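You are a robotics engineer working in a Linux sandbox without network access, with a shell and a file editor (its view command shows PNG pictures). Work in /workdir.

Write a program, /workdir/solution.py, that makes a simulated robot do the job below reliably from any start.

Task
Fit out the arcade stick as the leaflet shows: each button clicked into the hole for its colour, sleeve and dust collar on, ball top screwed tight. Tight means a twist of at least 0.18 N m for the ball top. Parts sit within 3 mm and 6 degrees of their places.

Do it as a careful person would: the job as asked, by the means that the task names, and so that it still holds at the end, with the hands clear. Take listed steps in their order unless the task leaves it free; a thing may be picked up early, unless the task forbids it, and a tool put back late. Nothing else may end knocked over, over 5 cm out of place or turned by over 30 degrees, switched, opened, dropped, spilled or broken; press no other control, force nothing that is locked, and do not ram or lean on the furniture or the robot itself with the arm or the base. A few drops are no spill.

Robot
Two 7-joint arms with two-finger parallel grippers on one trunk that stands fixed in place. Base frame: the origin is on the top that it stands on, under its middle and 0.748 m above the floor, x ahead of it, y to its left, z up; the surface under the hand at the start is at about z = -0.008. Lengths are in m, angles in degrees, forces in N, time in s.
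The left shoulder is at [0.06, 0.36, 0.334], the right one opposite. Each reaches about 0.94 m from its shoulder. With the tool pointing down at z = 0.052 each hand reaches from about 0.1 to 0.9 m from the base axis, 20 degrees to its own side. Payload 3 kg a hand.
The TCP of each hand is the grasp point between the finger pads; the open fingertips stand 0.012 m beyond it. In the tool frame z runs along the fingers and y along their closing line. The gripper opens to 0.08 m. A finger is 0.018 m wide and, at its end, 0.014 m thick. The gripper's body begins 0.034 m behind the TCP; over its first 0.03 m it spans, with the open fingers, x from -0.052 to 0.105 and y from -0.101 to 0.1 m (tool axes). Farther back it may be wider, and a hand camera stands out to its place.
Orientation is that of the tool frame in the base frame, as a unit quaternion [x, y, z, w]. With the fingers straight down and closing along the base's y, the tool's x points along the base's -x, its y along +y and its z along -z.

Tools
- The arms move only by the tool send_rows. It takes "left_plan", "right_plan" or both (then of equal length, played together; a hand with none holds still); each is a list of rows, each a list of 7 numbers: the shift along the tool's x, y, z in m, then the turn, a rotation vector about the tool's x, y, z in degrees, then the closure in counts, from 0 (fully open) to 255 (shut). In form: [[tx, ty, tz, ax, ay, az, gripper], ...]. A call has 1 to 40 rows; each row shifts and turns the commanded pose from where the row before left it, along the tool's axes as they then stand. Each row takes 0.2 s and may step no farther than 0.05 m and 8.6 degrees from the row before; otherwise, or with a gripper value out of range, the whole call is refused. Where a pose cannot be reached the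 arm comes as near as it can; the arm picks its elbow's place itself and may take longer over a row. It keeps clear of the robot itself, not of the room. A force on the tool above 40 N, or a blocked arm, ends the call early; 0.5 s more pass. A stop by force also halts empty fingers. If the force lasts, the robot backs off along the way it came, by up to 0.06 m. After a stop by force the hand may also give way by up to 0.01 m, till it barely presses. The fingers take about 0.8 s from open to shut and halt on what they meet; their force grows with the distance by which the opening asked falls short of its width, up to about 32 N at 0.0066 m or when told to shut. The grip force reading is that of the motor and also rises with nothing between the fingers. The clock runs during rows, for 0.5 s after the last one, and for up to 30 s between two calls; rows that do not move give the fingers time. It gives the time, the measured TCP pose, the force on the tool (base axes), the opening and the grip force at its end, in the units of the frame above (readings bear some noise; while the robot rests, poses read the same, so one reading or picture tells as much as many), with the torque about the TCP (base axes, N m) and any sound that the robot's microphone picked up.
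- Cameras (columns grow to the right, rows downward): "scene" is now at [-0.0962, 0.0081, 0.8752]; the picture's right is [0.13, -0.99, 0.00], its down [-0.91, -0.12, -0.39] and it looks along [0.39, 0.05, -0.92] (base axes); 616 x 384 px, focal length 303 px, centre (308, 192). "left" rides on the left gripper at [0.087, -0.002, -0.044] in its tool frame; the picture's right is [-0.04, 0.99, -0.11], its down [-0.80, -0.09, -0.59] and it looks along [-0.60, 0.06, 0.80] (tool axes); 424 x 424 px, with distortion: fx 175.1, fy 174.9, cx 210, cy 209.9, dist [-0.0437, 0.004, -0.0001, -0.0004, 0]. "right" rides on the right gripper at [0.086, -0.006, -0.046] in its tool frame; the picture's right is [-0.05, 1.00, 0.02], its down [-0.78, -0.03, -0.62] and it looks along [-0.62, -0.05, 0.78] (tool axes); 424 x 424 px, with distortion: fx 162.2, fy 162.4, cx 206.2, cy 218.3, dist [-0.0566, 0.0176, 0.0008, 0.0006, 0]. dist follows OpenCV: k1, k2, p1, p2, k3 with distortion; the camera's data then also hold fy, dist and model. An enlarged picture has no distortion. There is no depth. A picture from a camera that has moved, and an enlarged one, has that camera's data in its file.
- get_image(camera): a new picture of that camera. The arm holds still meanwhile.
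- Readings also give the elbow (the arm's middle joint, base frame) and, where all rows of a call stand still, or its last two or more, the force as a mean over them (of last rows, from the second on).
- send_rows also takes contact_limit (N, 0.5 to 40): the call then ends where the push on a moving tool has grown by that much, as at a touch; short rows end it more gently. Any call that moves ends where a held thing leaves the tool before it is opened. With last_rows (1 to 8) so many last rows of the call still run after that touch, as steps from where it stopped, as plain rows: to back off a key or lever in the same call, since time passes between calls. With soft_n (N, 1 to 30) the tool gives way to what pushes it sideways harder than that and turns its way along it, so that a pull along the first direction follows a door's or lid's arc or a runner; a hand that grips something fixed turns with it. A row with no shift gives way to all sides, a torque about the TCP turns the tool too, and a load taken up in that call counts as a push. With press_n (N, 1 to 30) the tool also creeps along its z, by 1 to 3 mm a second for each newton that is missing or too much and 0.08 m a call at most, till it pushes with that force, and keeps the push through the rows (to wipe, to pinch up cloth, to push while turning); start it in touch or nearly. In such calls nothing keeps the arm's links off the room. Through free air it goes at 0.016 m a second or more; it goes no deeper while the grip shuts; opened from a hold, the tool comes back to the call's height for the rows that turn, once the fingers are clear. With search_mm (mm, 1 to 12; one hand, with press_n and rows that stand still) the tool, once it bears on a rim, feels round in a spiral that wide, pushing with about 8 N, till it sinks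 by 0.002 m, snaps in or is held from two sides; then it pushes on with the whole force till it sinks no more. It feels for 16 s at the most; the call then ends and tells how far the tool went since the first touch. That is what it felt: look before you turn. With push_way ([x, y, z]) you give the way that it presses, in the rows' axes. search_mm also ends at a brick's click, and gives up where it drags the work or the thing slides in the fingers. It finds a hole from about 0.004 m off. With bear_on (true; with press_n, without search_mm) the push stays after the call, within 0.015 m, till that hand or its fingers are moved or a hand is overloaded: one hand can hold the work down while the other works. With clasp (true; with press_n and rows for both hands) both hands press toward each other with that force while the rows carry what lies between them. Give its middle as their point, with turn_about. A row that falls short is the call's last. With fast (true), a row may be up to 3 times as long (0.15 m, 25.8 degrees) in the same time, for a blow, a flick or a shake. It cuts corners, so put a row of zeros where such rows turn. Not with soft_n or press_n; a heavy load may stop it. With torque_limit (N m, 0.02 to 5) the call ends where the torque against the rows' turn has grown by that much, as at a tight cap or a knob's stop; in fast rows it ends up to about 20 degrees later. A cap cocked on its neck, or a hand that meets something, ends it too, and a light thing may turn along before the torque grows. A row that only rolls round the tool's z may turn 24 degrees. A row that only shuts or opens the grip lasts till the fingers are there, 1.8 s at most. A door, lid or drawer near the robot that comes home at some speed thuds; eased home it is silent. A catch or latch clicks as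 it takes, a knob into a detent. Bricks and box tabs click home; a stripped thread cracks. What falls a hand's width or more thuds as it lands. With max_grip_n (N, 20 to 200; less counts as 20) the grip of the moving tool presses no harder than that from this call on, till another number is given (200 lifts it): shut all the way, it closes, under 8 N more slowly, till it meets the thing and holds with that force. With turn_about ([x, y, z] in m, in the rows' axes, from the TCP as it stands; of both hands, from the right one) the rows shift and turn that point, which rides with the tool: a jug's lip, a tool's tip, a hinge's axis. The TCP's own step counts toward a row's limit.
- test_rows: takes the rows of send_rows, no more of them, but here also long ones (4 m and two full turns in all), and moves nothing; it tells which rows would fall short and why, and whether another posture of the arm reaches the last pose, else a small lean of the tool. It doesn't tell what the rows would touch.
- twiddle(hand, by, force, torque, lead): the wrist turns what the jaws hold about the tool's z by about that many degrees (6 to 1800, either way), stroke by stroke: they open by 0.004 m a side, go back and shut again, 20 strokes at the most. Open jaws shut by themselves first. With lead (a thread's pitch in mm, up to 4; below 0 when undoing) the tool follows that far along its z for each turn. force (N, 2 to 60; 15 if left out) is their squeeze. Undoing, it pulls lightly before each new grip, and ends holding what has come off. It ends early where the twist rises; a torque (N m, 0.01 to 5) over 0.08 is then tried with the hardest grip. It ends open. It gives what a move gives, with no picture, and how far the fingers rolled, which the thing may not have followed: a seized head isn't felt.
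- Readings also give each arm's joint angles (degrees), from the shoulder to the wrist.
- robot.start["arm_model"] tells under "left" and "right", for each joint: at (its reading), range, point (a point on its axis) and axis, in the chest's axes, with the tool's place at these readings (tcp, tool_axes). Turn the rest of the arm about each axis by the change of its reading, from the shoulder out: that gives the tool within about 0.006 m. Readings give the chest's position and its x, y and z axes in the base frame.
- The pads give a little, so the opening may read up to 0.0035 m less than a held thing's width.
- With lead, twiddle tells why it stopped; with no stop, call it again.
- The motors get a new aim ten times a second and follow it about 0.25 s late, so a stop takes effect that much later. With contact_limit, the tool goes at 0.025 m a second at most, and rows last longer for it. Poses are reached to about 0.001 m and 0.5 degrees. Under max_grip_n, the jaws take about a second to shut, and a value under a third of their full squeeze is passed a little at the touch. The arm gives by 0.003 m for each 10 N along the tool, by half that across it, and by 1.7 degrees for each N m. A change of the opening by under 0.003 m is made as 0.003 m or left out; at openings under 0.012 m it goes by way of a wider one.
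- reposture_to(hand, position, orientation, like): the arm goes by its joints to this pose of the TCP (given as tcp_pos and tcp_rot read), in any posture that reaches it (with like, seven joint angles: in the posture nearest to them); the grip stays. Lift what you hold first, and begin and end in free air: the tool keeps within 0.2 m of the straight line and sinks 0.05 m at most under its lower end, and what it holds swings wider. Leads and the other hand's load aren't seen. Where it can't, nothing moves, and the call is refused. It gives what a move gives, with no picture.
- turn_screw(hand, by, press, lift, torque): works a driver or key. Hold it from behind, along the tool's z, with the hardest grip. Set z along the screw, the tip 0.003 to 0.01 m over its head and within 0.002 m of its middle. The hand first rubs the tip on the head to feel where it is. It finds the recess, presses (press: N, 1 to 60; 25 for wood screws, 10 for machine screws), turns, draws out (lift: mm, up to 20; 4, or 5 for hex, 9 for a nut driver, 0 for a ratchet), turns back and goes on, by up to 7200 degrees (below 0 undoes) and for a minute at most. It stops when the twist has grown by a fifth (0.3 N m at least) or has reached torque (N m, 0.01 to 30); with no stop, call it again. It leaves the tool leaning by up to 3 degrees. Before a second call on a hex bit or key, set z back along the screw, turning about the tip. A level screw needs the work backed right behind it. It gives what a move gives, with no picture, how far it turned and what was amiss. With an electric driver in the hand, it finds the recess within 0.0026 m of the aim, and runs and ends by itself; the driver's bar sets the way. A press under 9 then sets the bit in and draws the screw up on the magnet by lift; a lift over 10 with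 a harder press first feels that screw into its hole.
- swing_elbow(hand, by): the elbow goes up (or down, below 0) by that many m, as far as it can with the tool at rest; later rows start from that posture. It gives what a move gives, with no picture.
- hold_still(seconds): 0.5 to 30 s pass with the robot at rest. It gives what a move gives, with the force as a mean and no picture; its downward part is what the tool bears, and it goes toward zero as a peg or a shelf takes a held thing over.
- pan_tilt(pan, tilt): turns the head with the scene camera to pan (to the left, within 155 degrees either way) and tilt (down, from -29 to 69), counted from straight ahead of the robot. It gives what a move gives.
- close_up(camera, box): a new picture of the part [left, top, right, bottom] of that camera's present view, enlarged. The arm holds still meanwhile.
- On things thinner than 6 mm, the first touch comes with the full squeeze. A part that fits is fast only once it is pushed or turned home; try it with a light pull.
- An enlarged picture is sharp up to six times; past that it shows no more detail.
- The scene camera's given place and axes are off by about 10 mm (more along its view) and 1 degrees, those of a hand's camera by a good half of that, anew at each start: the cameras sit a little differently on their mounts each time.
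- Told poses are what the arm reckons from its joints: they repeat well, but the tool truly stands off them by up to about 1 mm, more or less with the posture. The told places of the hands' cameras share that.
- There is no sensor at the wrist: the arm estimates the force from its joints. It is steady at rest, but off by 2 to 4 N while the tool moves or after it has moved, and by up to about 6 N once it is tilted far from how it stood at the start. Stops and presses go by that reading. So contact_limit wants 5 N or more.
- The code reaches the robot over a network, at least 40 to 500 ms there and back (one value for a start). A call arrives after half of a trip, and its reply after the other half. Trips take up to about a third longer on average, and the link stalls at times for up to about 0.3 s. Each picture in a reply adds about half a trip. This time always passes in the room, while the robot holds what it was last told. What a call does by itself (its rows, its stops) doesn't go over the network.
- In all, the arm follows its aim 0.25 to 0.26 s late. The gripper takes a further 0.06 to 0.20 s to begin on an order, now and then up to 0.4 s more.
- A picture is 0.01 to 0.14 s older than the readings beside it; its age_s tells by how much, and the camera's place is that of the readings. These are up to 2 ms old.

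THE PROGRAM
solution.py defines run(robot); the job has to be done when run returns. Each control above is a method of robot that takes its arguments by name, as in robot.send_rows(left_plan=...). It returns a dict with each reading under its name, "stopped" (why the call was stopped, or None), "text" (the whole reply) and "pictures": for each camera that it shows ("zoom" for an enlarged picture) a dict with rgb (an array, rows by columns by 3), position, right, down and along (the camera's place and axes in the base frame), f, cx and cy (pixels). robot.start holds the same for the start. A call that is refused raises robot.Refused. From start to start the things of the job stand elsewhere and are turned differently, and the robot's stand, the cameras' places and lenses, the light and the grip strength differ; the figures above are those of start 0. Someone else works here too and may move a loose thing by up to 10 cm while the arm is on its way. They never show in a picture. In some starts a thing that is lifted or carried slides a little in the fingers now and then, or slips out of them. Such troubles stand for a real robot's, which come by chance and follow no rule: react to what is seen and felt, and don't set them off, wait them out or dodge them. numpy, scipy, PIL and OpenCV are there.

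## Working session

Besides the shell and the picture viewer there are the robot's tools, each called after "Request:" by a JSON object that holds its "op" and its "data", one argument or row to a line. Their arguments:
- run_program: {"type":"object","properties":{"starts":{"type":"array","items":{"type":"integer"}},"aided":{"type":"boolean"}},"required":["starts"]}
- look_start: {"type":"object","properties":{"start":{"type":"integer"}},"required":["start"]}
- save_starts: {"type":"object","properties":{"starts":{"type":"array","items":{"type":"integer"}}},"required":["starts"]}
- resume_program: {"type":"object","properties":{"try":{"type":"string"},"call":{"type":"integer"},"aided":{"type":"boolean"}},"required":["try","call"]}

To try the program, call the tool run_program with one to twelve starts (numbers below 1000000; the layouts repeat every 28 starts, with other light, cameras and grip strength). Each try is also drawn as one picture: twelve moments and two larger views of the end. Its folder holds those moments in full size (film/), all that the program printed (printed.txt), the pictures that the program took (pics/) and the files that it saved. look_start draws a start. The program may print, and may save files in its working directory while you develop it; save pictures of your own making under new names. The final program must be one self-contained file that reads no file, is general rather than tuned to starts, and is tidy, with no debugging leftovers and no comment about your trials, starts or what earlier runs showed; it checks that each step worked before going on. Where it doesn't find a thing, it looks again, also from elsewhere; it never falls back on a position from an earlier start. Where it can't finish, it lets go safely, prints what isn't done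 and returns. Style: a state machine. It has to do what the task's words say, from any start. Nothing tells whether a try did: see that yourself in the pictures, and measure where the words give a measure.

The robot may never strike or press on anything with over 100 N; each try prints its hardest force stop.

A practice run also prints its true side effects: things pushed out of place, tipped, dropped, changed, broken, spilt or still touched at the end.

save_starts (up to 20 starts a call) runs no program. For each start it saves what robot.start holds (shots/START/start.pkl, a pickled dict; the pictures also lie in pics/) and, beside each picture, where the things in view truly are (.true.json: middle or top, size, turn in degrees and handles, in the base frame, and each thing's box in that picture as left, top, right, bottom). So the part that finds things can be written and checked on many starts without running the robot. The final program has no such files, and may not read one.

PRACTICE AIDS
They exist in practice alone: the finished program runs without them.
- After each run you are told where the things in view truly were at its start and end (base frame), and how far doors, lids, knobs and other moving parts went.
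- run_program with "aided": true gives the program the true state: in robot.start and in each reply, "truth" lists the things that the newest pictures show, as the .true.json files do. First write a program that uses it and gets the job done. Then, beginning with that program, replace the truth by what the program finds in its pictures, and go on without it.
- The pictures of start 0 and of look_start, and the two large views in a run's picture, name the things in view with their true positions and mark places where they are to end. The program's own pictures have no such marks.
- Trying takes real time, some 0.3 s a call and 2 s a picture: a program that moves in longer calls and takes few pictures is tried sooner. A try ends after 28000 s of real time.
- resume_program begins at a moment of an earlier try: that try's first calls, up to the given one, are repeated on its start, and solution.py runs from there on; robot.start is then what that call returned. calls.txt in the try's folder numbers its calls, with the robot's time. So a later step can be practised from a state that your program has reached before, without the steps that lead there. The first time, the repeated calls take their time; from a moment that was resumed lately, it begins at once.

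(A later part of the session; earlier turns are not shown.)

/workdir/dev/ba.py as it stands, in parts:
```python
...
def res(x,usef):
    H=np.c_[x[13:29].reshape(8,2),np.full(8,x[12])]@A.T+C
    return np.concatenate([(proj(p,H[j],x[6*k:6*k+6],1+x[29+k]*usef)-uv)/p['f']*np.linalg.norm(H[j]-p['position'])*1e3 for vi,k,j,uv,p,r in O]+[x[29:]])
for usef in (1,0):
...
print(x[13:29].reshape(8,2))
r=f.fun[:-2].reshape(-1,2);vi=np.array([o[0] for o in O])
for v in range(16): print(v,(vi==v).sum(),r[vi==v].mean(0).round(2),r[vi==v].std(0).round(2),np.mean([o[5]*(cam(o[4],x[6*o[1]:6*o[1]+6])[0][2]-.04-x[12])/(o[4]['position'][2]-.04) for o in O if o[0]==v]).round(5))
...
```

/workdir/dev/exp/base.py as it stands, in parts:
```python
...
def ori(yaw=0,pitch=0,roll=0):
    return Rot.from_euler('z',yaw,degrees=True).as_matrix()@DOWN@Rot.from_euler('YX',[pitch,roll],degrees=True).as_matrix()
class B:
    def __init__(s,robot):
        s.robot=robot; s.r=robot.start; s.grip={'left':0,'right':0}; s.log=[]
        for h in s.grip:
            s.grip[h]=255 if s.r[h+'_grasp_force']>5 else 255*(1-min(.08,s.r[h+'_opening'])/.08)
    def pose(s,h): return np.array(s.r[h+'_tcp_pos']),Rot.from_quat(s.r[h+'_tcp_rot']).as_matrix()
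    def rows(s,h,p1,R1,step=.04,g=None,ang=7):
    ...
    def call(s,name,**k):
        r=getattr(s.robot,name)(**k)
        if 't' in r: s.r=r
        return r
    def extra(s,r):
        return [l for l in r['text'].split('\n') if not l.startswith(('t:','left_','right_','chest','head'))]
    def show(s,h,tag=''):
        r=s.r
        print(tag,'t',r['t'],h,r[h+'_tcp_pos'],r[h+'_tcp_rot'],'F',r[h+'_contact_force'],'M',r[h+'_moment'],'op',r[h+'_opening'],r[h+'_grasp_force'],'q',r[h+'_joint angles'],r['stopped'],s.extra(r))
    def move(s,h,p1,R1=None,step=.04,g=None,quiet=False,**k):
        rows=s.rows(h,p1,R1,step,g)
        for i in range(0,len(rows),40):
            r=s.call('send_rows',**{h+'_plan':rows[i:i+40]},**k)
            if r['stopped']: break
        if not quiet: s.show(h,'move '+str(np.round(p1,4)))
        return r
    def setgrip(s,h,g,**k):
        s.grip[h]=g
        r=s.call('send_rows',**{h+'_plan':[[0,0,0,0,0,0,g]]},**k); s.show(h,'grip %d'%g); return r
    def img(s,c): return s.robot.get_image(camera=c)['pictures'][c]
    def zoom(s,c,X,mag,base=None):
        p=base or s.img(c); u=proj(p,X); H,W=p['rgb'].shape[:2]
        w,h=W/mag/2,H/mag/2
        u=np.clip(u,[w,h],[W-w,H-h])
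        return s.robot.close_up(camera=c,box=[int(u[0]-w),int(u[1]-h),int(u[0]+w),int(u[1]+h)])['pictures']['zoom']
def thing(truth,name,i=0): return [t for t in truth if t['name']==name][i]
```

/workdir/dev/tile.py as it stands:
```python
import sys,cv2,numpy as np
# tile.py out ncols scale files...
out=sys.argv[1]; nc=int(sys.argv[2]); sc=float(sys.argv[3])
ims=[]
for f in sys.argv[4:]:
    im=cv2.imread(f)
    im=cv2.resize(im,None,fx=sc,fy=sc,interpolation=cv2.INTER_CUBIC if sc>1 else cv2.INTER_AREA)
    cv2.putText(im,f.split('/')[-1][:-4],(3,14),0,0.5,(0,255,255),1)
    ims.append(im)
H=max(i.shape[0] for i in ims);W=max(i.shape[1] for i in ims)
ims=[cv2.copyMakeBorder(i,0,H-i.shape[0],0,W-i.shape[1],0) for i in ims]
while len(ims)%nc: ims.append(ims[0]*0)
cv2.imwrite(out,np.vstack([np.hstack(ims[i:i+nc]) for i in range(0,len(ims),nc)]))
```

```bash
cd /workdir && mkdir -p dev/src && cat > dev/src/20_kinematics.py <<'E'
# ---------------------------------------------------------------- kinematics


def turn_between(axis, a, b):
    """Angle in radians about the axis that takes a towards b."""
    return np.arctan2(dot(np.cross(a, b), axis), dot(a, b) - dot(a, axis) * dot(b, axis))


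def two_turns(first, second, a, b, sign):
    """Angles (s, t) with spin(first, s) spin(second, t) a = b, for square axes; NaN if none."""
    p, q = dot(b, first), dot(a, second)
    with np.errstate(invalid="ignore"):
        r = sign * np.sqrt(dot(a, a) - p * p - q * q)
    mid = p[..., None] * first + q[..., None] * second + r[..., None] * np.cross(first, second)
    return turn_between(first, mid, b), turn_between(second, a, mid)


class Chain:
    """Joint geometry of one arm, with spheres that cover its links."""

    def __init__(self, start, hand):
        model = start["arm_model"][hand]
        chest, axes = np.array(start["chest position"]), np.array(start["chest axes"])
        self.at = np.array(model["at"])
        self.limits = np.array(model["range"])
        self.points = chest + np.array(model["point"]) @ axes
        self.axes = unit(np.array(model["axis"]) @ axes)
        self.tcp = chest + np.array(model["tcp"]) @ axes
        self.tool = Rotation.from_matrix((np.array(model["tool_axes"]) @ axes).T).as_matrix()
        self.shoulder = self.points[1]
        self.side = np.sign(self.shoulder[1])

        top, elbow, wrist, flange = self.points[[2, 3, 5, 6]]
        upper = unit(top - self.shoulder)
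        fore = self.axes[4] * np.sign(self.axes[4] @ (wrist - elbow))
        strut, down = -self.side * self.axes[5], self.tool[:, 2]
        balls = [(1, self.shoulder + s * self.axes[1], 0.062) for s in (-0.075, 0.075)]
        balls += [(2, self.shoulder + s * upper, 0.064) for s in (0.1, 0.17, 0.24)]
        balls += [(3, elbow + s * self.axes[3], 0.06) for s in (-0.06, 0.0, 0.06)]
        balls += [(3, wrist - s * fore, 0.062) for s in (0.32, 0.26, 0.2)]
        balls += [(4, wrist - s * fore + 0.08 * strut, 0.042) for s in (0.16, 0.11, 0.06)]
        balls += [(4, wrist + 0.07 * strut, 0.062), (5, wrist, 0.056)]
        balls += [(5, flange - s * down, 0.052) for s in (0.15, 0.11, 0.07, 0.03)]
        self.ball_link = np.array([b[0] for b in balls])
        self.ball_centre = np.array([b[1] for b in balls])
        self.ball_radius = np.array([b[2] for b in balls])

    def links(self, q):
        """Rigid motions (R, t) of the seven links for joint angles q (..., 7)."""
        angles = np.radians(np.asarray(q) - self.at)
        R, t, turns, shifts = np.eye(3), np.zeros(3), [], []
        for i in range(7):
            joint = spin(self.axes[i], angles[..., i])
            t = t + apply(R, self.points[i] - apply(joint, self.points[i]))
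            R = R @ joint
            turns.append(R)
            shifts.append(t)
        return np.stack(turns, -3), np.stack(shifts, -2)

    def forward(self, q):
        """TCP, tool axes and the centres of the link spheres."""
        R, t = self.links(q)
        balls = apply(R[..., self.ball_link, :, :], self.ball_centre) + t[..., self.ball_link, :]
        return apply(R[..., 6, :, :], self.tcp) + t[..., 6, :], R[..., 6, :, :] @ self.tool, balls

    def margin(self, q):
        """Degrees left to the nearest end of each joint."""
        return np.minimum(q - self.limits[:, 0], self.limits[:, 1] - q)

    def postures(self, position, rotation, step=4.0):
        """All postures that reach a pose, sampled along the last joint."""
        a, s, elbow, wrist = self.axes, self.shoulder, self.points[3], self.points[5]
        last = np.radians(np.arange(*self.limits[6], step) - self.at[6])
        turn = rotation @ self.tool.T
        R = turn @ spin(a[6], -last)
        flange = position + turn @ (self.points[6] - self.tcp)
        reach = flange + apply(R, wrist - self.points[6]) - s
        u, v = wrist - elbow, s - elbow
        with np.errstate(invalid="ignore"):
            bend = np.arccos((u @ u + v @ v - dot(reach, reach)) / (2 * norm(u) * norm(v)))
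        q4 = turn_between(a[3], u, v) - bend
        to_shoulder = elbow + apply(spin(a[3], -q4), v) - wrist
        found = []
        for wrist_sign, shoulder_sign in itertools.product((1, -1), repeat=2):
            q5, q6 = two_turns(a[4], a[5], -apply(R.swapaxes(-1, -2), reach), to_shoulder, wrist_sign)
            S = R @ spin(a[5], -q6) @ spin(a[4], -q5) @ spin(a[3], -q4)
            q1, q2 = two_turns(a[0], a[1], np.broadcast_to(a[2], reach.shape), apply(S, a[2]), shoulder_sign)
            q3 = turn_between(a[2], a[3], apply(spin(a[1], -q2) @ spin(a[0], -q1) @ S, a[3]))
            found.append(np.stack([q1, q2, q3, q4, q5, q6, last], -1))
        middle = self.limits.mean(1)
        q = middle + wrap(np.degrees(np.concatenate(found)) + self.at - middle)
        return q[np.all(self.margin(q) > 3, axis=1)]

    def follow(self, q, position, rotation, steps=6):
        """Posture that least joint motion leads to from q (..., 7), and the distance left."""
        q = np.array(q, float)
        for share in [1 / n for n in range(steps, 0, -1)] + [1, 1]:
            R, t = self.links(q)
            axes, points = apply(R, self.axes), apply(R, self.points) + t
            tcp = apply(R[..., 6, :, :], self.tcp) + t[..., 6, :]
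            miss = rotation @ (R[..., 6, :, :] @ self.tool).swapaxes(-1, -2)
            error = np.concatenate([position - tcp, Rotation.from_matrix(miss).as_rotvec()], -1)
            J = np.concatenate([np.cross(axes, tcp[..., None, :] - points), axes], -1)
            gain = np.linalg.solve(J.swapaxes(-1, -2) @ J + 1e-5 * np.eye(6), error[..., None])
            q = q + share * np.degrees(J @ gain)[..., 0]
        return q, norm(position - self.forward(q)[0])
E
cat > dev/src/10_maths.py <<'E'
# ---------------------------------------------------------------- small maths

UP = np.array([0.0, 0.0, 1.0])
FINGERS_DOWN = np.diag([-1.0, 1.0, -1.0])


def dot(a, b):
    return np.sum(a * b, axis=-1)


def norm(a):
    return np.linalg.norm(a, axis=-1)


def unit(a):
    a = np.asarray(a, float)
    return a / np.maximum(norm(a), 1e-12)[..., None]


def wrap(degrees):
    return (degrees + 180.0) % 360.0 - 180.0


def apply(R, v):
    return (R @ np.asarray(v)[..., None])[..., 0]


def spin(axis, radians):
    """Rotation matrices about one unit axis."""
    K = np.cross(np.eye(3), axis)
    angle = np.asarray(radians)[..., None, None]
    return np.eye(3) + np.sin(angle) * K + (1 - np.cos(angle)) * (K @ K)


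def tool_down(yaw, pitch=0.0):
    """Fingers down, the hand camera facing yaw; pitch leans the hand about its closing line."""
    return spin(UP, np.radians(yaw)) @ spin([0, 1, 0], np.radians(pitch)) @ FINGERS_DOWN
E
cat > dev/src/00_head.py <<'E'
import itertools

import cv2
import numpy as np
from scipy import ndimage
from scipy.optimize import least_squares
from scipy.spatial.transform import Rotation
E
cat > dev/lib.py <<'E'
import glob,os
for f in sorted(glob.glob('/workdir/dev/src/*.py')):
    exec(compile(open(f).read(),f,'exec'))
np.set_printoptions(precision=4,suppress=True,linewidth=200)
E
cat > dev/t_kin.py <<'E'
from lib import *
import pickle,time
s=pickle.load(open('/workdir/shots/3/start.pkl','rb'))
for h in ('left','right'):
    c=Chain(s,h)
    t=time.time();q=c.postures(np.array([.35,.1,.2]),tool_down(-82));print(time.time()-t,len(q))
    p,R,b=c.forward(q);print(np.abs(p-[.35,.1,.2]).max(),np.abs(R-tool_down(-82)).max(), q[np.argmin(np.abs(q[:,2]))])
c=Chain(s,'left')
print(c.follow([55.1, -14.7, -14.1, 156.8, -6.0, 37.6, -113.6],np.array([.35,.1,.2]),tool_down(-82),20),'obs [43.8, -14.5, -2.0, 156.7, -1.2, 37.9, -39.0]')
print(c.follow([43.8, -14.5, -2.0, 156.7, -1.2, 37.9, -39.0],np.array([.35,.1,.2]),tool_down(8),20),'obs [34.0, -14.5, 8.2, 156.6, 4.0, 37.9, 46.7]')
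print(c.follow([5.5, -30.4, -0.9, 135.6, -0.5, 74.9, 4.9],np.array([.36,.2,.3]),tool_down(-100),20),'obs [34.3, -36.1, -6.0, 157.7, -4.5, 58.2, -68.7]')
b=c.forward(np.array([29.2, -35.6, -18.9, 151.5, -9.7, 60.4, -5.9]))[2]
print(np.c_[b,b[:,1]+c.ball_radius][:11])
# profiles
d=pickle.load(open('/workdir/runs/006_start3/data.pkl','rb'))
ims=[]
for k in ('blue arcade button','dust collar'):
    (P,R),p=d[k]
    C=np.stack([p['right'],p['down'],p['along']],1)
    v=unit(P-p['position']);e=unit(np.cross(v,UP))
    u,w=np.meshgrid(np.arange(-.035,.035,.0001),np.arange(.015,-.045,-.0001))
    X=(P+u[...,None]*e+w[...,None]*UP-p['position'])@C
    im=cv2.remap(p['rgb'],(p['cx']+p['f']*X[...,0]/X[...,2]).astype('f'),(p['cy']+p['f']*X[...,1]/X[...,2]).astype('f'),cv2.INTER_CUBIC)
    im=(255*(im/255.)**.6).astype(np.uint8);im[::50,::2]=255;im[::2,::50]=255
    ims.append(im);print(v,norm(P-p['position']))
cv2.imwrite('/workdir/dev/t.png',np.hstack(ims)[:,:,::-1])
E
cd dev && python3 t_kin.py
```

```text
0.003003358840942383 46
5.467203324463488e-05 1.3600232051658168e-15 [ 39.0732 -14.3568   3.0037 156.6721   1.2154  37.6722 -41.    ]
0.0024232864379882812 20
7.02268963338748e-05 7.494005416219807e-16 [   0.274    18.1076   58.4172  126.805   -21.7581   45.5899 -205.    ]
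(array([ 44.9485, -14.3598,  -3.228 , 156.6725,  -1.3122,  37.6732, -39.1614]), np.float64(1.2776951466254064e-13)) obs [43.8, -14.5, -2.0, 156.7, -1.2, 37.9, -39.0]
(array([ 32.1771, -14.5314,  10.3048, 156.6276,   4.2012,  37.7537,  46.814 ]), np.float64(1.0749986691238685e-13)) obs [34.0, -14.5, 8.2, 156.6, 4.0, 37.9, 46.7]
(array([ 34.533 , -36.009 ,  -6.3261, 157.4671,  -4.3605,  58.4504, -68.3289]), np.float64(6.4052758853126735e-12)) obs [34.3, -36.1, -6.0, 157.7, -4.5, 58.2, -68.7]
[[ 0.0233  0.2946  0.334   0.3566]
 [ 0.0964  0.4256  0.334   0.4876]
 [ 0.009   0.3885  0.4153  0.4525]
 [-0.0265  0.4084  0.4722  0.4724]
 [-0.0621  0.4283  0.5291  0.4923]
 [-0.0462  0.3849  0.6477  0.4449]
 [-0.0324  0.4422  0.6364  0.5022]
 [-0.0185  0.4994  0.6251  0.5594]
 [ 0.0618  0.4279  0.6795  0.4899]
 [ 0.1123  0.4103  0.6524  0.4723]
 [ 0.1629  0.3927  0.6253  0.4547]]
[0.0151 0.996  0.0885] 0.17179350977263375
[0.022  0.9961 0.0852] 0.17246962051329506
```

View /workdir/dev/t.png

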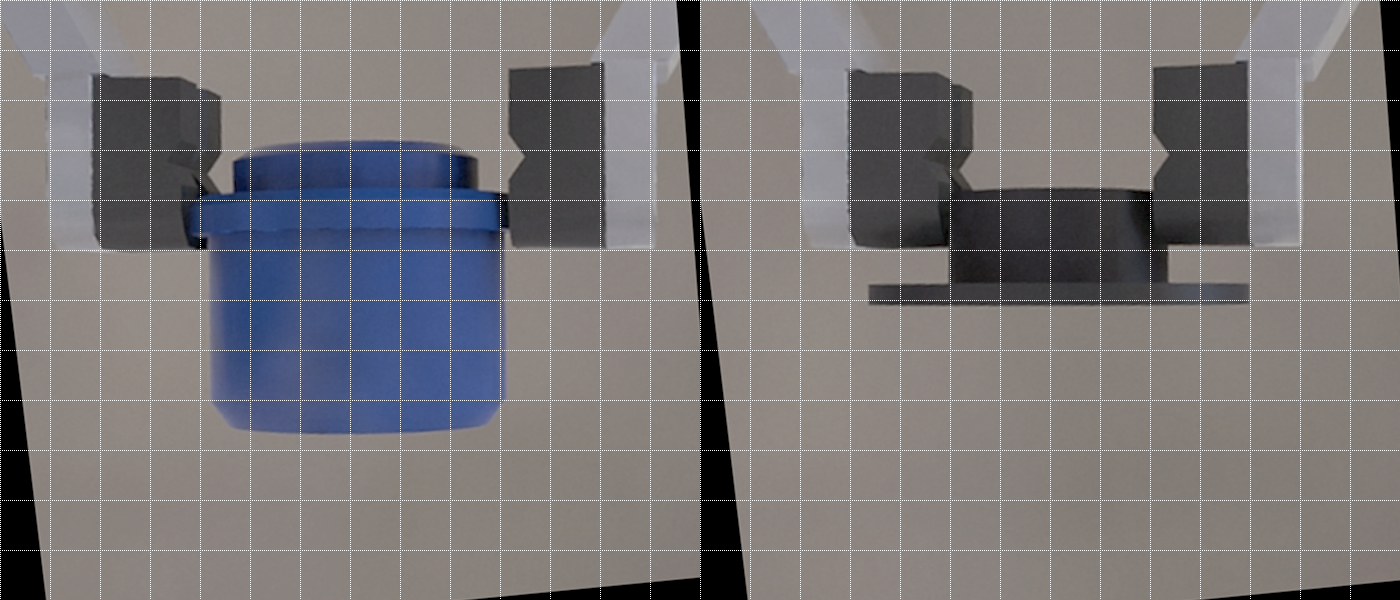

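```bash
cd /workdir && cat >> dev/exp/base.py <<'E'
def _extra(s,r):
    return [l[:170] for l in r['text'].split('\n') if not l.startswith(('t:','left_','right_','chest','head','stopped in')) and 'joints allow' not in l]
B.extra=_extra
def _show(s,h,tag=''):
    r=s.r
    print(tag,'t',r['t'],r[h+'_tcp_pos'],'F',r[h+'_contact_force'],'Mz',r[h+'_moment'][2],'op',r[h+'_opening'],r[h+'_grasp_force'],(r['stopped'] or '')[:70],s.extra(r))
B.show=_show
def rep(b,h,p,R,q=None):
    c=Chain(b.robot.start if 'arm_model' in b.robot.start else pickle.load(open('/workdir/shots/3/start.pkl','rb')),h)
    if q is None:
        Q=c.postures(np.array(p),R); q=Q[np.argmin(np.abs(Q[:,2]-10)+np.abs(Q[:,4])+.1*np.abs(Q[:,0]))]
    r=b.call('reposture_to',hand=h,position=[float(x) for x in p],orientation=Rot.from_matrix(R).as_quat().tolist(),like=q.tolist())
    b.show(h,'rep %s dq %s'%(np.round(p,4),np.round(r[h+'_joint angles']-q,1)))
E
cat > dev/exp/e3.py <<'E'
def run(robot):
    b=B(robot); T=robot.start['truth']; data={}
    yaw=np.radians(-101); A=np.array([[np.cos(yaw),-np.sin(yaw)],[np.sin(yaw),np.cos(yaw)]])
    H=np.array([[-0.0019,0.0227],[0.0396,0.0347],[0.0816,0.0331],[0.1209,0.02]])@A.T+[.311,.057]
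    h='right'
    rep(b,'left',[.5,.33,.40],ori(0))
    b.setgrip(h,255)
    rep(b,h,[.27,.0,.08],ori(50))
    b.move(h,[.27,0,.04],contact_limit=5)
    b.setgrip(h,255)
    b.move(h,[.27,0,.08])
    b.setgrip(h,90)
    sh=np.array([.345,.145,.065]);data['sh']=[]
    for y,pt in ((0,0),(90,0),(45,-25),(-60,0)):
        rep(b,h,[.345,.125,.12] if pt==0 else [.32,.11,.11],tool_down(y,pt))
        p=b.img(h); data['sh'].append((b.pose(h),p,b.zoom(h,sh,5,p)))
    for i,k,depth in((1,0,.016),):
        t=thing(T,'red arcade button',i); P=np.array(t['centre']); top=t['foot_top_z'][1]
        zg=top+.012-depth
        rep(b,h,[P[0],P[1],.12],ori(35))
        rep(b,h,[P[0],P[1],zg+.03],ori(35))
        b.move(h,[P[0],P[1],zg],ori(35),contact_limit=8)
        b.setgrip(h,255)
        b.move(h,[P[0],P[1],.11],ori(35))
        rep(b,h,[*H[k],.11],ori(35))
        b.move(h,[*H[k],.08],ori(35))
        b.zoom(h,[*H[k],.055],2.5)
        b.move(h,[*H[k],.05],ori(35),contact_limit=6)
        b.zoom(h,[*H[k],.055],2.5)
        b.setgrip(h,130)
        b.move(h,[*H[k],.09],ori(35))
        r=robot.get_image(camera=h);print([t for t in r['truth'] if 'red arc' in t['name']])
        b.zoom(h,[*H[k],.055],2.5,r['pictures'][h])
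        b.setgrip(h,255)
        b.move(h,[*H[k],.055],ori(35),contact_limit=5)
        for j in range(3):
            r=b.move(h,[*H[k],.055],ori(35),contact_limit=10)
        b.move(h,[*H[k],.09],ori(35),g=0)
        r=robot.get_image(camera=h);print([t for t in r['truth'] if 'red arc' in t['name']])
        b.zoom(h,[*H[k],.055],2.5,r['pictures'][h])
    pickle.dump(data,open('data.pkl','wb'))
E
cat dev/src/00_head.py dev/src/10_maths.py dev/src/20_kinematics.py dev/exp/base.py dev/exp/e3.py > solution.py
```

```text
(no output)
```

Request:
{"op": "run_program", "data": {
  "starts": [3],
  "aided": true
}}

```text
start 3: the program ran to its end; ended at 54 s after 43 calls; force stops 1, the hardest at 68 N; side effects: none; picture: runs/007_start3/film.png
truly, at the start (base frame, m): arcade stick case middle [0.311, 0.057, 0.038], turned -101.0 degrees; shaft sleeve middle [0.126, 0.171, 0.007], turned 100.0 degrees; dust collar middle [0.47, 0.132, -0.001], turned 45.0 degrees; red arcade button middle [0.12, 0.031, 0.008], turned -16.0 degrees; blue arcade button middle [0.161, -0.023, 0.008], turned 110.0 degrees; green arcade button middle [0.416, 0.237, 0.008], turned 36.0 degrees; yellow arcade button middle [0.46, -0.133, 0.008], turned -176.0 degrees; green arcade button middle [0.415, -0.26, 0.008], turned 162.0 degrees; yellow arcade button middle [0.077, -0.059, 0.008], turned -99.0 degrees; red arcade button middle [0.29, -0.208, 0.008], turned 152.0 degrees; blue arcade button middle [0.307, 0.263, 0.008], turned -151.0 degrees; ball top middle [0.429, -0.053, 0.011], turned -14.0 degrees; arcade stick leaflet middle [0.619, 0.051, 0.12], turned -91.0 degrees; dust filter middle [0.384, -0.335, -0.003], turned -90.0 degrees; white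 fan middle [0.378, -0.423, 0.001], turned -64.0 degrees; thumb nut middle [0.411, -0.472, 0.0], turned 128.0 degrees
truly, at the end (base frame, m): arcade stick case middle [0.311, 0.057, 0.038], turned -101.0 degrees; shaft sleeve middle [0.126, 0.171, 0.007], turned 100.0 degrees; dust collar middle [0.47, 0.132, -0.001], turned 45.0 degrees; red arcade button middle [0.12, 0.031, 0.008], turned -16.0 degrees; blue arcade button middle [0.161, -0.023, 0.008], turned 110.0 degrees; green arcade button middle [0.416, 0.237, 0.008], turned 36.0 degrees; yellow arcade button middle [0.46, -0.133, 0.008], turned -176.0 degrees; green arcade button middle [0.415, -0.26, 0.008], turned 162.0 degrees; yellow arcade button middle [0.077, -0.059, 0.008], turned -99.0 degrees; red arcade button middle [0.332, 0.056, 0.056], turned 150.0 degrees; blue arcade button middle [0.307, 0.263, 0.008], turned -151.0 degrees; ball top middle [0.429, -0.053, 0.011], turned -14.0 degrees; arcade stick leaflet middle [0.619, 0.051, 0.12], turned -91.0 degrees; dust filter middle [0.293, -0.327, -0.003], turned -88.0 degrees; dust filter middle [0.218, -0.317, -0.003], turned -89.0 degrees; dust filter middle [0.384, -0.335, -0.003], turned -90.0 degrees
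8  0.   1.7  0.  -0.6 -0.1  0.6] t 42.6 [0.3332, 0.0546, 0.1101] F [-1.7, -0.7, -1.0] Mz 0.1 op 0.0333 23.6  ['stops so far: 1, the hardest at 68 N']
move [0.3336 0.0545 0.08  ] t 43.4 [0.3339, 0.0548, 0.08] F [-2.8, -1.3, -0.2] Mz 0.03 op 0.0333 24.0  ['stops so far: 1, the hardest at 68 N']
move [0.3336 0.0545 0.05  ] t 45.1 [0.3345, 0.0552, 0.0688] F [-1.9, -1.2, -0.2] Mz 0.06 op 0.0333 23.9 stopped in row 1 (right hand): the force on the tool changed by as muc ['stops so far: 1, the hardest at 68 N']
grip 130 t 46.3 [0.3331, 0.055, 0.0693] F [-3.4, 1.2, 0.0] Mz 0.06 op 0.0398 1.5  ['stops so far: 1, the hardest at 68 N']
move [0.3336 0.0545 0.09  ] t 47.1 [0.3342, 0.0542, 0.0896] F [-0.9, -0.2, -1.6] Mz -0.06 op 0.0395 0.0  ['stops so far: 1, the hardest at 68 N']
[{'name': 'red arcade button', 'centre': [0.12, 0.031, 0.008], 'size': [0.035, 0.035, 0.029], 'yaw': -16.0, 'tilt': 0, 'foot_top_z': [-0.006, 0.023]}, {'name': 'red arcade button', 'centre': [0.332, 0.055, 0.056], 'size': [0.035, 0.035, 0.029], 'yaw': 151.0, 'tilt': 75, 'foot_top_z': [0.031, 0.082]}]
grip 255 t 48.5 [0.3344, 0.0543, 0.0896] F [-1.1, -0.2, -1.6] Mz -0.05 op 0.0 16.8  ['stops so far: 1, the hardest at 68 N']
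move [0.3336 0.0545 0.055 ] t 49.5 [0.3345, 0.0544, 0.0873] F [-1.4, 1.1, -0.2] Mz -0.01 op 0.0 16.8 stopped in row 1 (right hand): the force on the tool changed by as muc ['stops so far: 1, the hardest at 68 N']
move [0.3336 0.0545 0.055 ] t 50.6 [0.3347, 0.0544, 0.0869] F [-0.9, 0.6, -0.3] Mz 0.05 op 0.0 17.1 stopped in row 1 (right hand): the force on the tool changed by as muc ['stops so far: 1, the hardest at 68 N']
move [0.3336 0.0545 0.055 ] t 51.7 [0.3347, 0.0545, 0.0869] F [-0.8, 1.2, 1.8] Mz -0.03 op 0.0 16.4 stopped in row 1 (right hand): the force on the tool changed by as muc ['stops so far: 1, the hardest at 68 N']
move [0.3336 0.0545 0.055 ] t 52.8 [0.3345, 0.0543, 0.087] F [-1.4, 1.0, 1.8] Mz -0.03 op 0.0 17.1 stopped in row 1 (right hand): the force on the tool changed by as muc ['stops so far: 1, the hardest at 68 N']
move [0.3336 0.0545 0.09  ] t 54.0 [0.3336, 0.0543, 0.0896] F [-2.6, 0.9, -0.6] Mz 0.01 op 0.0801 0.0  ['stops so far: 1, the hardest at 68 N']
[{'name': 'red arcade button', 'centre': [0.12, 0.031, 0.008], 'size': [0.035, 0.035, 0.029], 'yaw': -16.0, 'tilt': 0, 'foot_top_z': [-0.006, 0.023]}, {'name': 'red arcade button', 'centre': [0.332, 0.056, 0.056], 'size': [0.035, 0.035, 0.029], 'yaw': 150.0, 'tilt': 76, 'foot_top_z': [0.033, 0.079]}]
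```

```bash
cd /workdir && head -17 runs/007_start3/printed.txt | cut -c1-330; python3 dev/tile.py dev/t.png 4 0.8 runs/007_start3/pics/*zoom.png
```

```text
rep [0.5  0.33 0.4 ] dq [ 0.5 -0.1 -0.4  0.1 -0.1 -0.1  0. ] t 1.5 [0.5, 0.33, 0.3998] F [1.1, 1.3, 1.1] Mz -0.28 op 0.0801 0.1  []
grip 255 t 3.3 [0.5404, -0.3159, 0.2592] F [0.0, -0.3, 0.0] Mz 0.01 op 0.0 18.9  []
rep [0.27 0.   0.08] dq [-2.5  0.1  2.2 -0.1 -1.1 -0.   0.7] t 6.1 [0.2709, 0.0001, 0.0802] F [-2.0, -0.4, 0.2] Mz -0.14 op 0.0 18.6  []
move [0.27 0.   0.04] t 7.8 [0.271, -0.0006, 0.0587] F [-2.5, 0.8, -0.6] Mz -0.01 op 0.0 0.0 stopped in row 2 (right hand): the force on the tool passed its limit  ['stops so far: 1, the hardest at 68 N']
grip 255 t 9.3 [0.2705, 0.0001, 0.0587] F [0.0, 0.8, 2.6] Mz -0.05 op 0.0003 0.9  ['stops so far: 1, the hardest at 68 N']
move [0.27 0.   0.08] t 10.1 [0.269, -0.0009, 0.0789] F [-0.9, -0.5, 0.2] Mz -0.07 op 0.0 0.1  ['stops so far: 1, the hardest at 68 N']
grip 90 t 11.3 [0.2691, -0.0007, 0.0788] F [-0.8, -0.3, 0.2] Mz -0.07 op 0.052 0.1  ['stops so far: 1, the hardest at 68 N']
rep [0.345 0.125 0.12 ] dq [-0.2  0.1  0.3 -0.2 -0.5  0.2  0.5] t 13.3 [0.3449, 0.1253, 0.1202] F [-1.3, -0.3, -0.1] Mz -0.05 op 0.052 0.0  ['stops so far: 1, the hardest at 68 N']
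rep [0.345 0.125 0.12 ] dq [-2.5  0.2  2.4 -0.2 -1.4  0.2  0.9] t 16.5 [0.3451, 0.1254, 0.1197] F [-1.5, 0.2, -0.4] Mz -0.01 op 0.052 0.0  ['stops so far: 1, the hardest at 68 N']
rep [0.32 0.11 0.11] dq [ 1.   0.1 -0.5 -0.1  1.6  0.2 -1.1] t 18.8 [0.3194, 0.1098, 0.1098] F [-1.4, 0.8, 1.0] Mz -0.04 op 0.052 0.0  ['stops so far: 1, the hardest at 68 N']
rep [0.345 0.125 0.12 ] dq [ 1.1  0.1 -1.   0.1  0.3 -0.1  0.2] t 21.9 [0.3454, 0.1249, 0.12] F [-0.8, 0.8, -1.3] Mz -0.11 op 0.052 0.1  ['stops so far: 1, the hardest at 68 N']
rep [ 0.29  -0.208  0.12 ] dq [-1.   0.1  1.3  0.2 -0.9  0.   1.4] t 29.3 [0.2904, -0.2083, 0.1201] F [-0.7, 0.9, -0.6] Mz 0.08 op 0.052 0.1  ['stops so far: 1, the hardest at 68 N']
rep [ 0.29  -0.208  0.049] dq [ 1.1 -0.2 -0.5  0.5  2.8 -0.3 -2.1] t 35.4 [0.2897, -0.2079, 0.0492] F [-0.1, -0.4, -0.7] Mz 0.12 op 0.052 0.2  ['stops so far: 1, the hardest at 68 N']
move [ 0.29  -0.208  0.019] t 37.2 [0.2903, -0.2077, 0.0189] F [-0.5, 0.5, 1.3] Mz 0.18 op 0.052 0.0  ['stops so far: 1, the hardest at 68 N']
grip 255 t 38.9 [0.2906, -0.2079, 0.0188] F [-0.3, 0.5, 1.4] Mz 0.17 op 0.0335 23.9  ['stops so far: 1, the hardest at 68 N']
move [ 0.29  -0.208  0.11 ] t 40.0 [0.29, -0.2085, 0.0544] F [0.2, 0.2, -0.2] Mz -0.18 op 0.0335 23.9  ["right hand out of reach, approached as far as the arm can: row 2 (row 2: the arm would meet the robot's body; short by 0.025 m and 0.0 degrees)", 'stops so far: 1, the hardest at 68 N']
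rep [0.3336 0.0545 0.11  ] dq [-1.8  0.   1.7  0.  -0.6 -0.1  0.6] t 42.6 [0.3332, 0.0546, 0.1101] F [-1.7, -0.7, -1.0] Mz 0.1 op 0.0333 23.6  ['stops so far: 1, the hardest at 68 N']
```

View /workdir/dev/t.png

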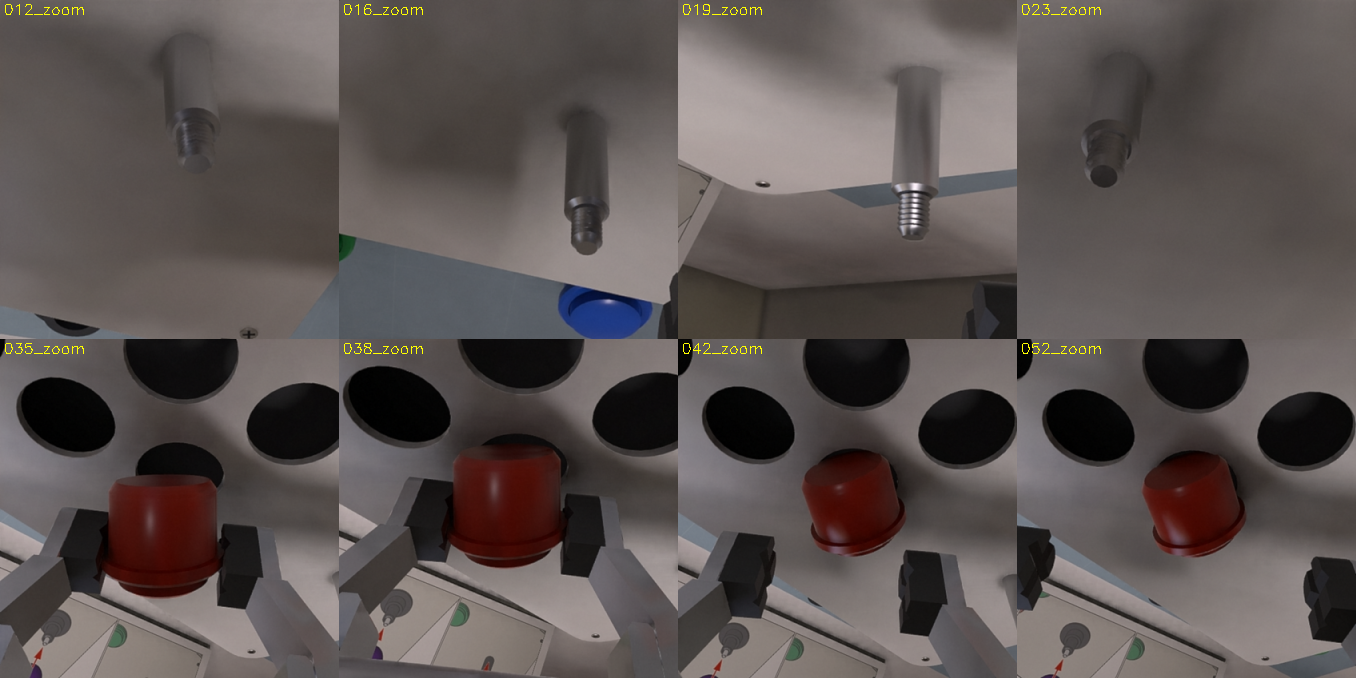

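```bash
cd /workdir && sed -i 's/+\[x\[29:\]\])/+[x[29:]]+[[(x[12]-.0067)*1e4,0]])/; s/f.fun\[:-2\]/f.fun[:-4]/' dev/ba.py && python3 dev/ba.py | head -2 && cat > dev/meas.py <<'E'
from lib import *
import pickle
x=pickle.load(open('/workdir/dev/ba3.pkl','rb'))
def proj(p,X,dl):
    R=np.stack([p['right'],p['down'],p['along']],1)
    o,R=p['position']+R@dl[:3],R@Rotation.from_rotvec(dl[3:6]).as_matrix(); c=(X-o)@R
    return np.stack([p['cx']+p['f']*c[...,0]/c[...,2],p['cy']+p['f']*c[...,1]/c[...,2]],-1)
A=spin(UP,np.radians(-101)); C=np.array([.311,.057,.0467])
d=pickle.load(open('/workdir/runs/007_start3/data.pkl','rb'))['sh']
px=np.array([[196,163],[586.5-339,247],[912.5-678,236],[1104-1017,176]])/.8
f=least_squares(lambda X:np.concatenate([proj(v[2],X,x[6:12])-u for v,u in zip(d,px)]),[.345,.14,.08]);print(f.x,(f.x-C)@A,f.fun)
S=f.x;p=d[2][2]
v=unit(S-p['position']);e=unit(np.cross(v,UP))
u,w=np.meshgrid(np.arange(-.01,.01,.00005),np.arange(.04,-.003,-.00005))
uv=proj(p,np.r_[S[:2],.0467]+u[...,None]*e+w[...,None]*UP,x[6:12]).astype('f')-.5
a=cv2.remap(p['rgb'],uv[...,0],uv[...,1],cv2.INTER_CUBIC);a[::100,::3]=255;a[::3,::100]=255;print(v)
im=cv2.imread('/workdir/runs/004_start3/pics/001_zoom.png')[:,:,::-1]
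g=im.mean(2);n,lab,st,ce=cv2.connectedComponentsWithStats((g<105).astype(np.uint8))
pts=np.array([(316.5,168.5),(363.5,171),(407.5,185.5),(445.5,210.5),(294.5,207.5),(342,210),(386.5,225),(425,250.5)])
pts=ce[[lab[int(b),int(a_)] for a_,b in pts]]
H=x[13:29].reshape(8,2)
Hm,_=cv2.findHomography(H,pts)
X,Y=np.meshgrid(np.arange(-.17,.17,.00025),.11-np.arange(len(a))*.00025)
uv=cv2.perspectiveTransform(np.stack([X,Y],-1),Hm).astype('f')
r=cv2.remap(im.copy(),uv[...,0],uv[...,1],cv2.INTER_CUBIC);r[::40,::4]=255;r[::4,::40]=255
cv2.imwrite('/workdir/dev/t.png',np.hstack([r,a])[:,:,::-1]);print(H/1.055)
E
cd dev && python3 meas.py
```

```text
126
rms mm 0.17202745295714206 L [-2.2806  5.5505 -2.4214] [ 0.357   0.29   -0.5262] R [-0.8008  0.9    -9.4992] [ 0.6223  0.373  -0.1337] z 0.046700587619855 f [0.0078 0.002 ]
[0.3278 0.1471 0.0824] [-0.0916 -0.0007  0.0357] [-0.0764 -1.1011  0.7009 -0.5417 -2.1275  2.1158  0.4595 -1.2647]
[ 0.5847  0.7734 -0.245 ]
[[-0.0015  0.018 ]
 [ 0.037   0.032 ]
 [ 0.0768  0.0332]
 [ 0.1148  0.0234]
 [-0.0052 -0.0239]
 [ 0.0332 -0.0099]
 [ 0.073  -0.0087]
 [ 0.1111 -0.0185]]
```

View /workdir/dev/t.png

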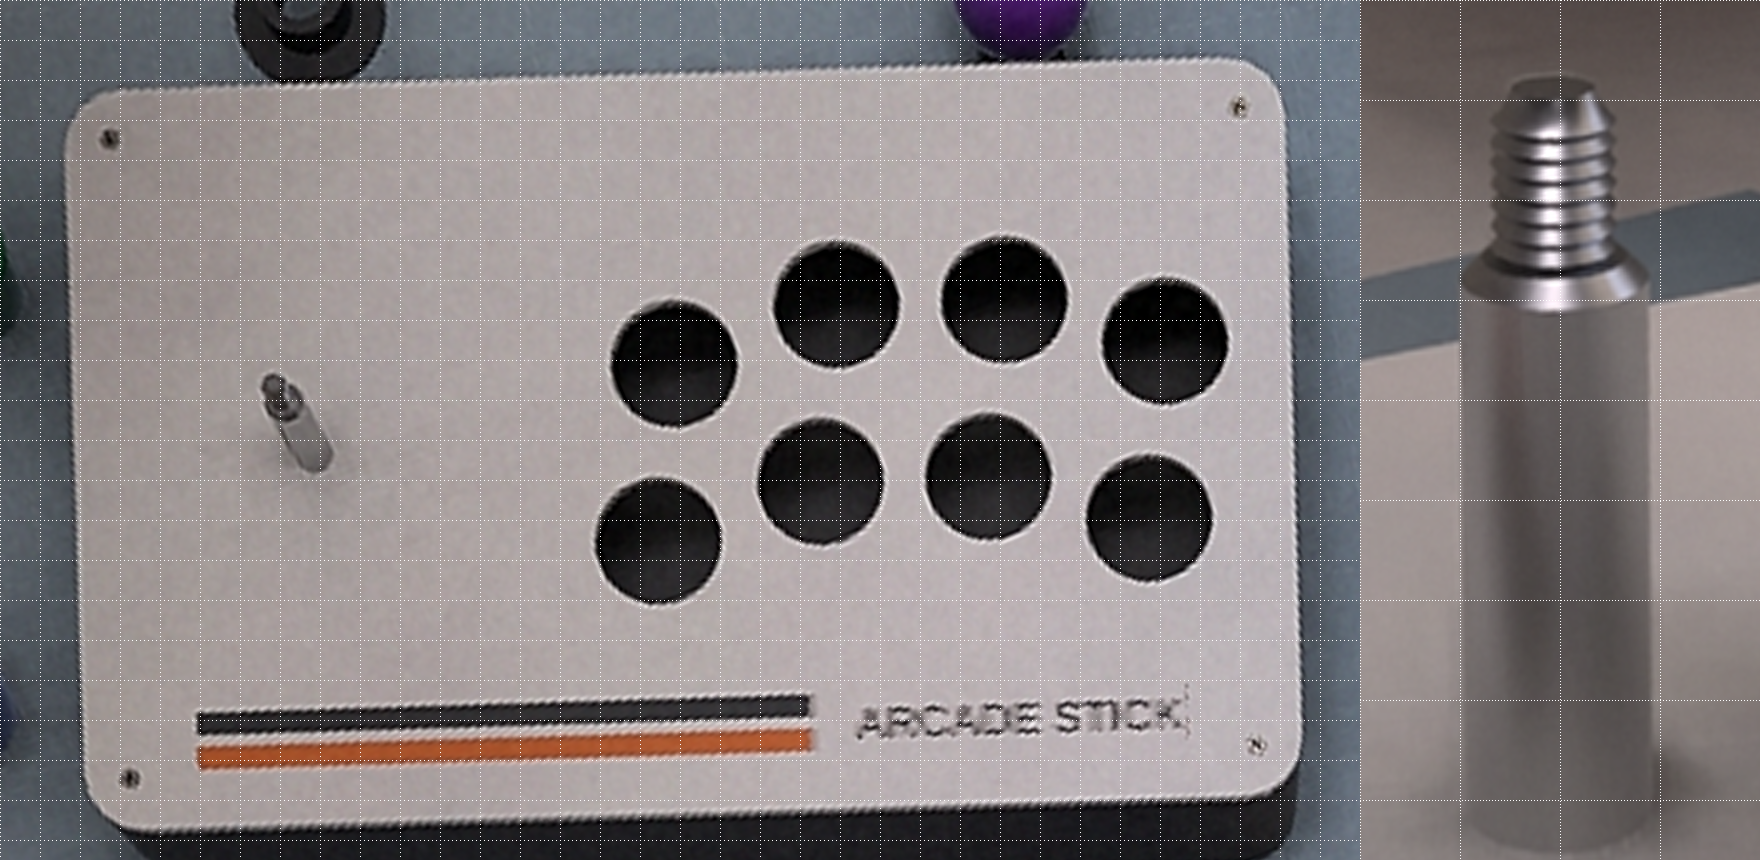

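```bash
cd /workdir && cat > dev/exp/e4.py <<'E'
def tr(robot,h,name):
    r=robot.get_image(camera=h);print('   TRUTH',[(t['name'][:6],t['centre'],t['yaw'],t['tilt'],t['foot_top_z']) for t in r['truth'] if name in t['name'] or 'case' in t['name']]); return r['pictures'][h]
def run(robot):
    b=B(robot); T=robot.start['truth']; data={}
    yaw=np.radians(-101); A=np.array([[np.cos(yaw),-np.sin(yaw)],[np.sin(yaw),np.cos(yaw)]])
    H=1.0525*np.array([[-0.002,0.019],[0.037,0.032],[0.077,0.032],[0.115,0.021],[-.088,0]])@A.T+[.311,.057]
    h='right';Z=.0467
    rep(b,'left',[.5,.36,.42],ori(0))
    def pick(name,i,depth,y,g):
        t=thing(T,name,i); P=np.array(t['centre']); bot,top=t['foot_top_z']
        zg=top+.012-depth
        b.setgrip(h,g)
        rep(b,h,[P[0],P[1],.13],ori(y))
        b.move(h,[P[0],P[1],zg+.03],ori(y),quiet=True)
        b.move(h,[P[0],P[1],zg],ori(y),step=.004,contact_limit=8)
        b.setgrip(h,255)
        b.move(h,[P[0],P[1],.13],ori(y))
        return zg-bot
    d=pick('yellow arcade button',0,.016,35,90)
    k=3
    rep(b,h,[*H[k],.11],ori(35))
    b.move(h,[*H[k],Z+d+.005],ori(35))
    b.zoom(h,[*H[k],.055],2.5)
    b.move(h,[*H[k],Z+.014],ori(35),step=.0015,contact_limit=6)
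    b.setgrip(h,130)
    b.move(h,[*H[k],.09],ori(35))
    b.zoom(h,[*H[k],.055],2.5,tr(robot,h,'yellow'))
    b.setgrip(h,255)
    for lim in (5,8,8):
        b.move(h,[*H[k],.06],ori(35),step=.0015,contact_limit=lim)
        tr(robot,h,'yellow')
    b.call('send_rows',right_plan=[[0,0,0,0,0,0,255]]*10,press_n=28);b.show(h,'press')
    b.move(h,[*H[k],.09],ori(35))
    b.zoom(h,[*H[k],.055],2.5,tr(robot,h,'yellow'))
    b.move(h,[*H[k],.14],ori(35))
    S=H[4]
    for name,depth,y,g,land in (('shaft sleeve',.014,110,150,Z+.036),('dust collar',.007,10,120,Z+.036)):
        d=pick(name,0,depth,y,g)
        rep(b,h,[*S,.13],ori(50))
        b.move(h,[*S,land+d+.004],ori(50))
        b.zoom(h,[*S,.085],2.5)
        b.move(h,[*S,Z+d-.003],ori(50),step=.0015,contact_limit=6)
        b.setgrip(h,g)
        b.move(h,[*S,.115],ori(50))
        b.zoom(h,[*S,.07],2.5,tr(robot,h,name))
        b.move(h,[*S,.14],ori(50),quiet=True)
    d=pick('ball top',0,.0285,20,80)
    rep(b,h,[*S,.13],ori(50))
    b.move(h,[*S,Z+.036+d+.004],ori(50))
    b.zoom(h,[*S,.09],2.5)
    b.move(h,[*S,Z+.024+d],ori(50),step=.001,contact_limit=5)
    b.zoom(h,[*S,.09],2.5,tr(robot,h,'ball'))
E
cat dev/src/00_head.py dev/src/10_maths.py dev/src/20_kinematics.py dev/exp/base.py dev/exp/e4.py > solution.py
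```

```text
(no output)
```

Request:
{"op": "run_program", "data": {
  "starts": [3],
  "aided": true
}}

```text
start 3: the program ran to its end; ended at 78 s after 73 calls; force stops 0; side effects: as ball is still touched; picture: runs/008_start3/film.png
truly, at the start (base frame, m): arcade stick case middle [0.311, 0.057, 0.038], turned -101.0 degrees; shaft sleeve middle [0.126, 0.171, 0.007], turned 100.0 degrees; dust collar middle [0.47, 0.132, -0.001], turned 45.0 degrees; red arcade button middle [0.12, 0.031, 0.008], turned -16.0 degrees; blue arcade button middle [0.161, -0.023, 0.008], turned 110.0 degrees; green arcade button middle [0.416, 0.237, 0.008], turned 36.0 degrees; yellow arcade button middle [0.46, -0.133, 0.008], turned -176.0 degrees; green arcade button middle [0.415, -0.26, 0.008], turned 162.0 degrees; yellow arcade button middle [0.077, -0.059, 0.008], turned -99.0 degrees; red arcade button middle [0.29, -0.208, 0.008], turned 152.0 degrees; blue arcade button middle [0.307, 0.263, 0.008], turned -151.0 degrees; ball top middle [0.429, -0.053, 0.011], turned -14.0 degrees; arcade stick leaflet middle [0.619, 0.051, 0.12], turned -91.0 degrees; dust filter middle [0.384, -0.335, -0.003], turned -90.0 degrees; white fan middle [0.378, -0.423, 0.001], turned -64.0 degrees; thumb nut middle [0.411, -0.472, 0.0], turned 128.0 degrees
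truly, at the end (base frame, m): arcade stick case middle [0.312, 0.057, 0.038], turned -101.0 degrees; shaft sleeve middle [0.329, 0.148, 0.06], turned 50.0 degrees; dust collar middle [0.329, 0.147, 0.052], turned 86.0 degrees; red arcade button middle [0.12, 0.031, 0.008], turned -16.0 degrees; blue arcade button middle [0.161, -0.023, 0.008], turned 110.0 degrees; green arcade button middle [0.416, 0.237, 0.008], turned 36.0 degrees; yellow arcade button middle [0.311, -0.067, 0.041], turned -180.0 degrees; green arcade button middle [0.415, -0.26, 0.008], turned 162.0 degrees; yellow arcade button middle [0.077, -0.059, 0.008], turned -99.0 degrees; red arcade button middle [0.29, -0.208, 0.008], turned 152.0 degrees; blue arcade button middle [0.307, 0.263, 0.008], turned -151.0 degrees; ball top middle [0.329, 0.148, 0.098], turned 15.0 degrees; arcade stick leaflet middle [0.619, 0.051, 0.12], turned -91.0 degrees
[0.329, 0.148, 0.06], 50.0, 0, [0.046, 0.073])]
grip 120 t 48.5 [0.3289, 0.1483, 0.1407] F [-0.8, -0.8, -1.1] Mz 0.02 op 0.0426 0.1  []
rep [0.47  0.132 0.13 ] dq [-0.5  0.2  0.6 -0.4 -0.5  0.4  0.4] t 49.9 [0.4706, 0.1326, 0.1304] F [-1.8, 1.7, -1.2] Mz -0.04 op 0.0426 0.0  []
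move [0.47  0.132 0.01 ] t 53.3 [0.4701, 0.1319, 0.0094] F [-1.1, 0.0, -0.7] Mz 0.18 op 0.0426 0.1  []
grip 255 t 55.0 [0.4702, 0.1316, 0.0094] F [-1.5, 0.1, 0.8] Mz 0.11 op 0.0216 23.9  []
move [0.47  0.132 0.13 ] t 56.5 [0.4704, 0.1326, 0.1298] F [-1.3, -0.3, 0.8] Mz -0.11 op 0.0216 24.4  []
rep [0.3287 0.1479 0.13  ] dq [ 0.4 -0.1 -0.3  0.1  0.5 -0.1 -0.2] t 57.9 [0.3282, 0.1476, 0.1301] F [-2.0, 0.7, -0.1] Mz 0.22 op 0.0216 24.1  []
move [0.3287 0.1479 0.1027] t 58.7 [0.329, 0.1484, 0.1022] F [-2.8, -0.6, -0.4] Mz 0.09 op 0.0216 23.6  []
move [0.3287 0.1479 0.0597] t 61.7 [0.3291, 0.1485, 0.0888] F [-1.2, -0.7, -0.8] Mz -0.03 op 0.0216 24.4 stopped in row 11 (right hand): the force on the tool changed by as mu []
grip 120 t 62.7 [0.3291, 0.1485, 0.0887] F [-1.2, -1.0, -0.7] Mz -0.03 op 0.0426 0.0  []
move [0.3287 0.1479 0.115 ] t 63.5 [0.3283, 0.1472, 0.1158] F [-1.7, -0.3, -0.4] Mz 0.07 op 0.0426 0.0  []
   TRUTH [('arcade', [0.311, 0.057, 0.038], -101.0, 0, [-0.006, 0.082]), ('dust c', [0.329, 0.148, 0.052], 86.0, 0, [0.046, 0.058])]
grip 80 t 65.5 [0.3289, 0.1485, 0.1396] F [-1.6, 0.4, -0.7] Mz 0.02 op 0.0546 0.1  []
rep [ 0.429 -0.053  0.13 ] dq [ 0.2 -0.1 -0.3  0.   0.  -0.1 -0.3] t 67.1 [0.4294, -0.0539, 0.1301] F [-1.7, 0.5, -0.8] Mz -0.12 op 0.0546 0.2  []
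move [ 0.429  -0.053   0.0115] t 70.8 [0.429, -0.054, 0.0118] F [0.2, -0.6, 2.2] Mz 0.13 op 0.0546 0.0 stopped in row 8 (right hand): the force on the tool changed by as muc []
grip 255 t 72.0 [0.4289, -0.0536, 0.0123] F [0.4, -0.5, 0.8] Mz 0.0 op 0.0341 24.0  []
move [ 0.429 -0.053  0.13 ] t 73.2 [0.4284, -0.053, 0.1296] F [-0.9, -1.5, -1.0] Mz -0.17 op 0.0341 23.9  []
rep [0.3287 0.1479 0.13  ] dq [-0.   0.   0.1  0.  -0.  -0.1 -0.1] t 74.9 [0.3284, 0.1481, 0.13] F [0.9, -1.0, 0.1] Mz -0.05 op 0.0341 24.2  []
move [0.3287 0.1479 0.1042] t 75.7 [0.3286, 0.1483, 0.1043] F [-1.3, 0.4, 0.4] Mz 0.04 op 0.0341 23.5  []
move [0.3287 0.1479 0.0882] t 77.8 [0.3286, 0.1478, 0.0998] F [-1.8, 1.1, 0.1] Mz 0.02 op 0.0341 24.6 stopped in row 6 (right hand): the force on the tool changed by as muc []
   TRUTH [('arcade', [0.312, 0.057, 0.038], -101.0, 0, [-0.006, 0.082]), ('ball t', [0.329, 0.148, 0.098], 15.0, 0, [0.081, 0.115])]
```

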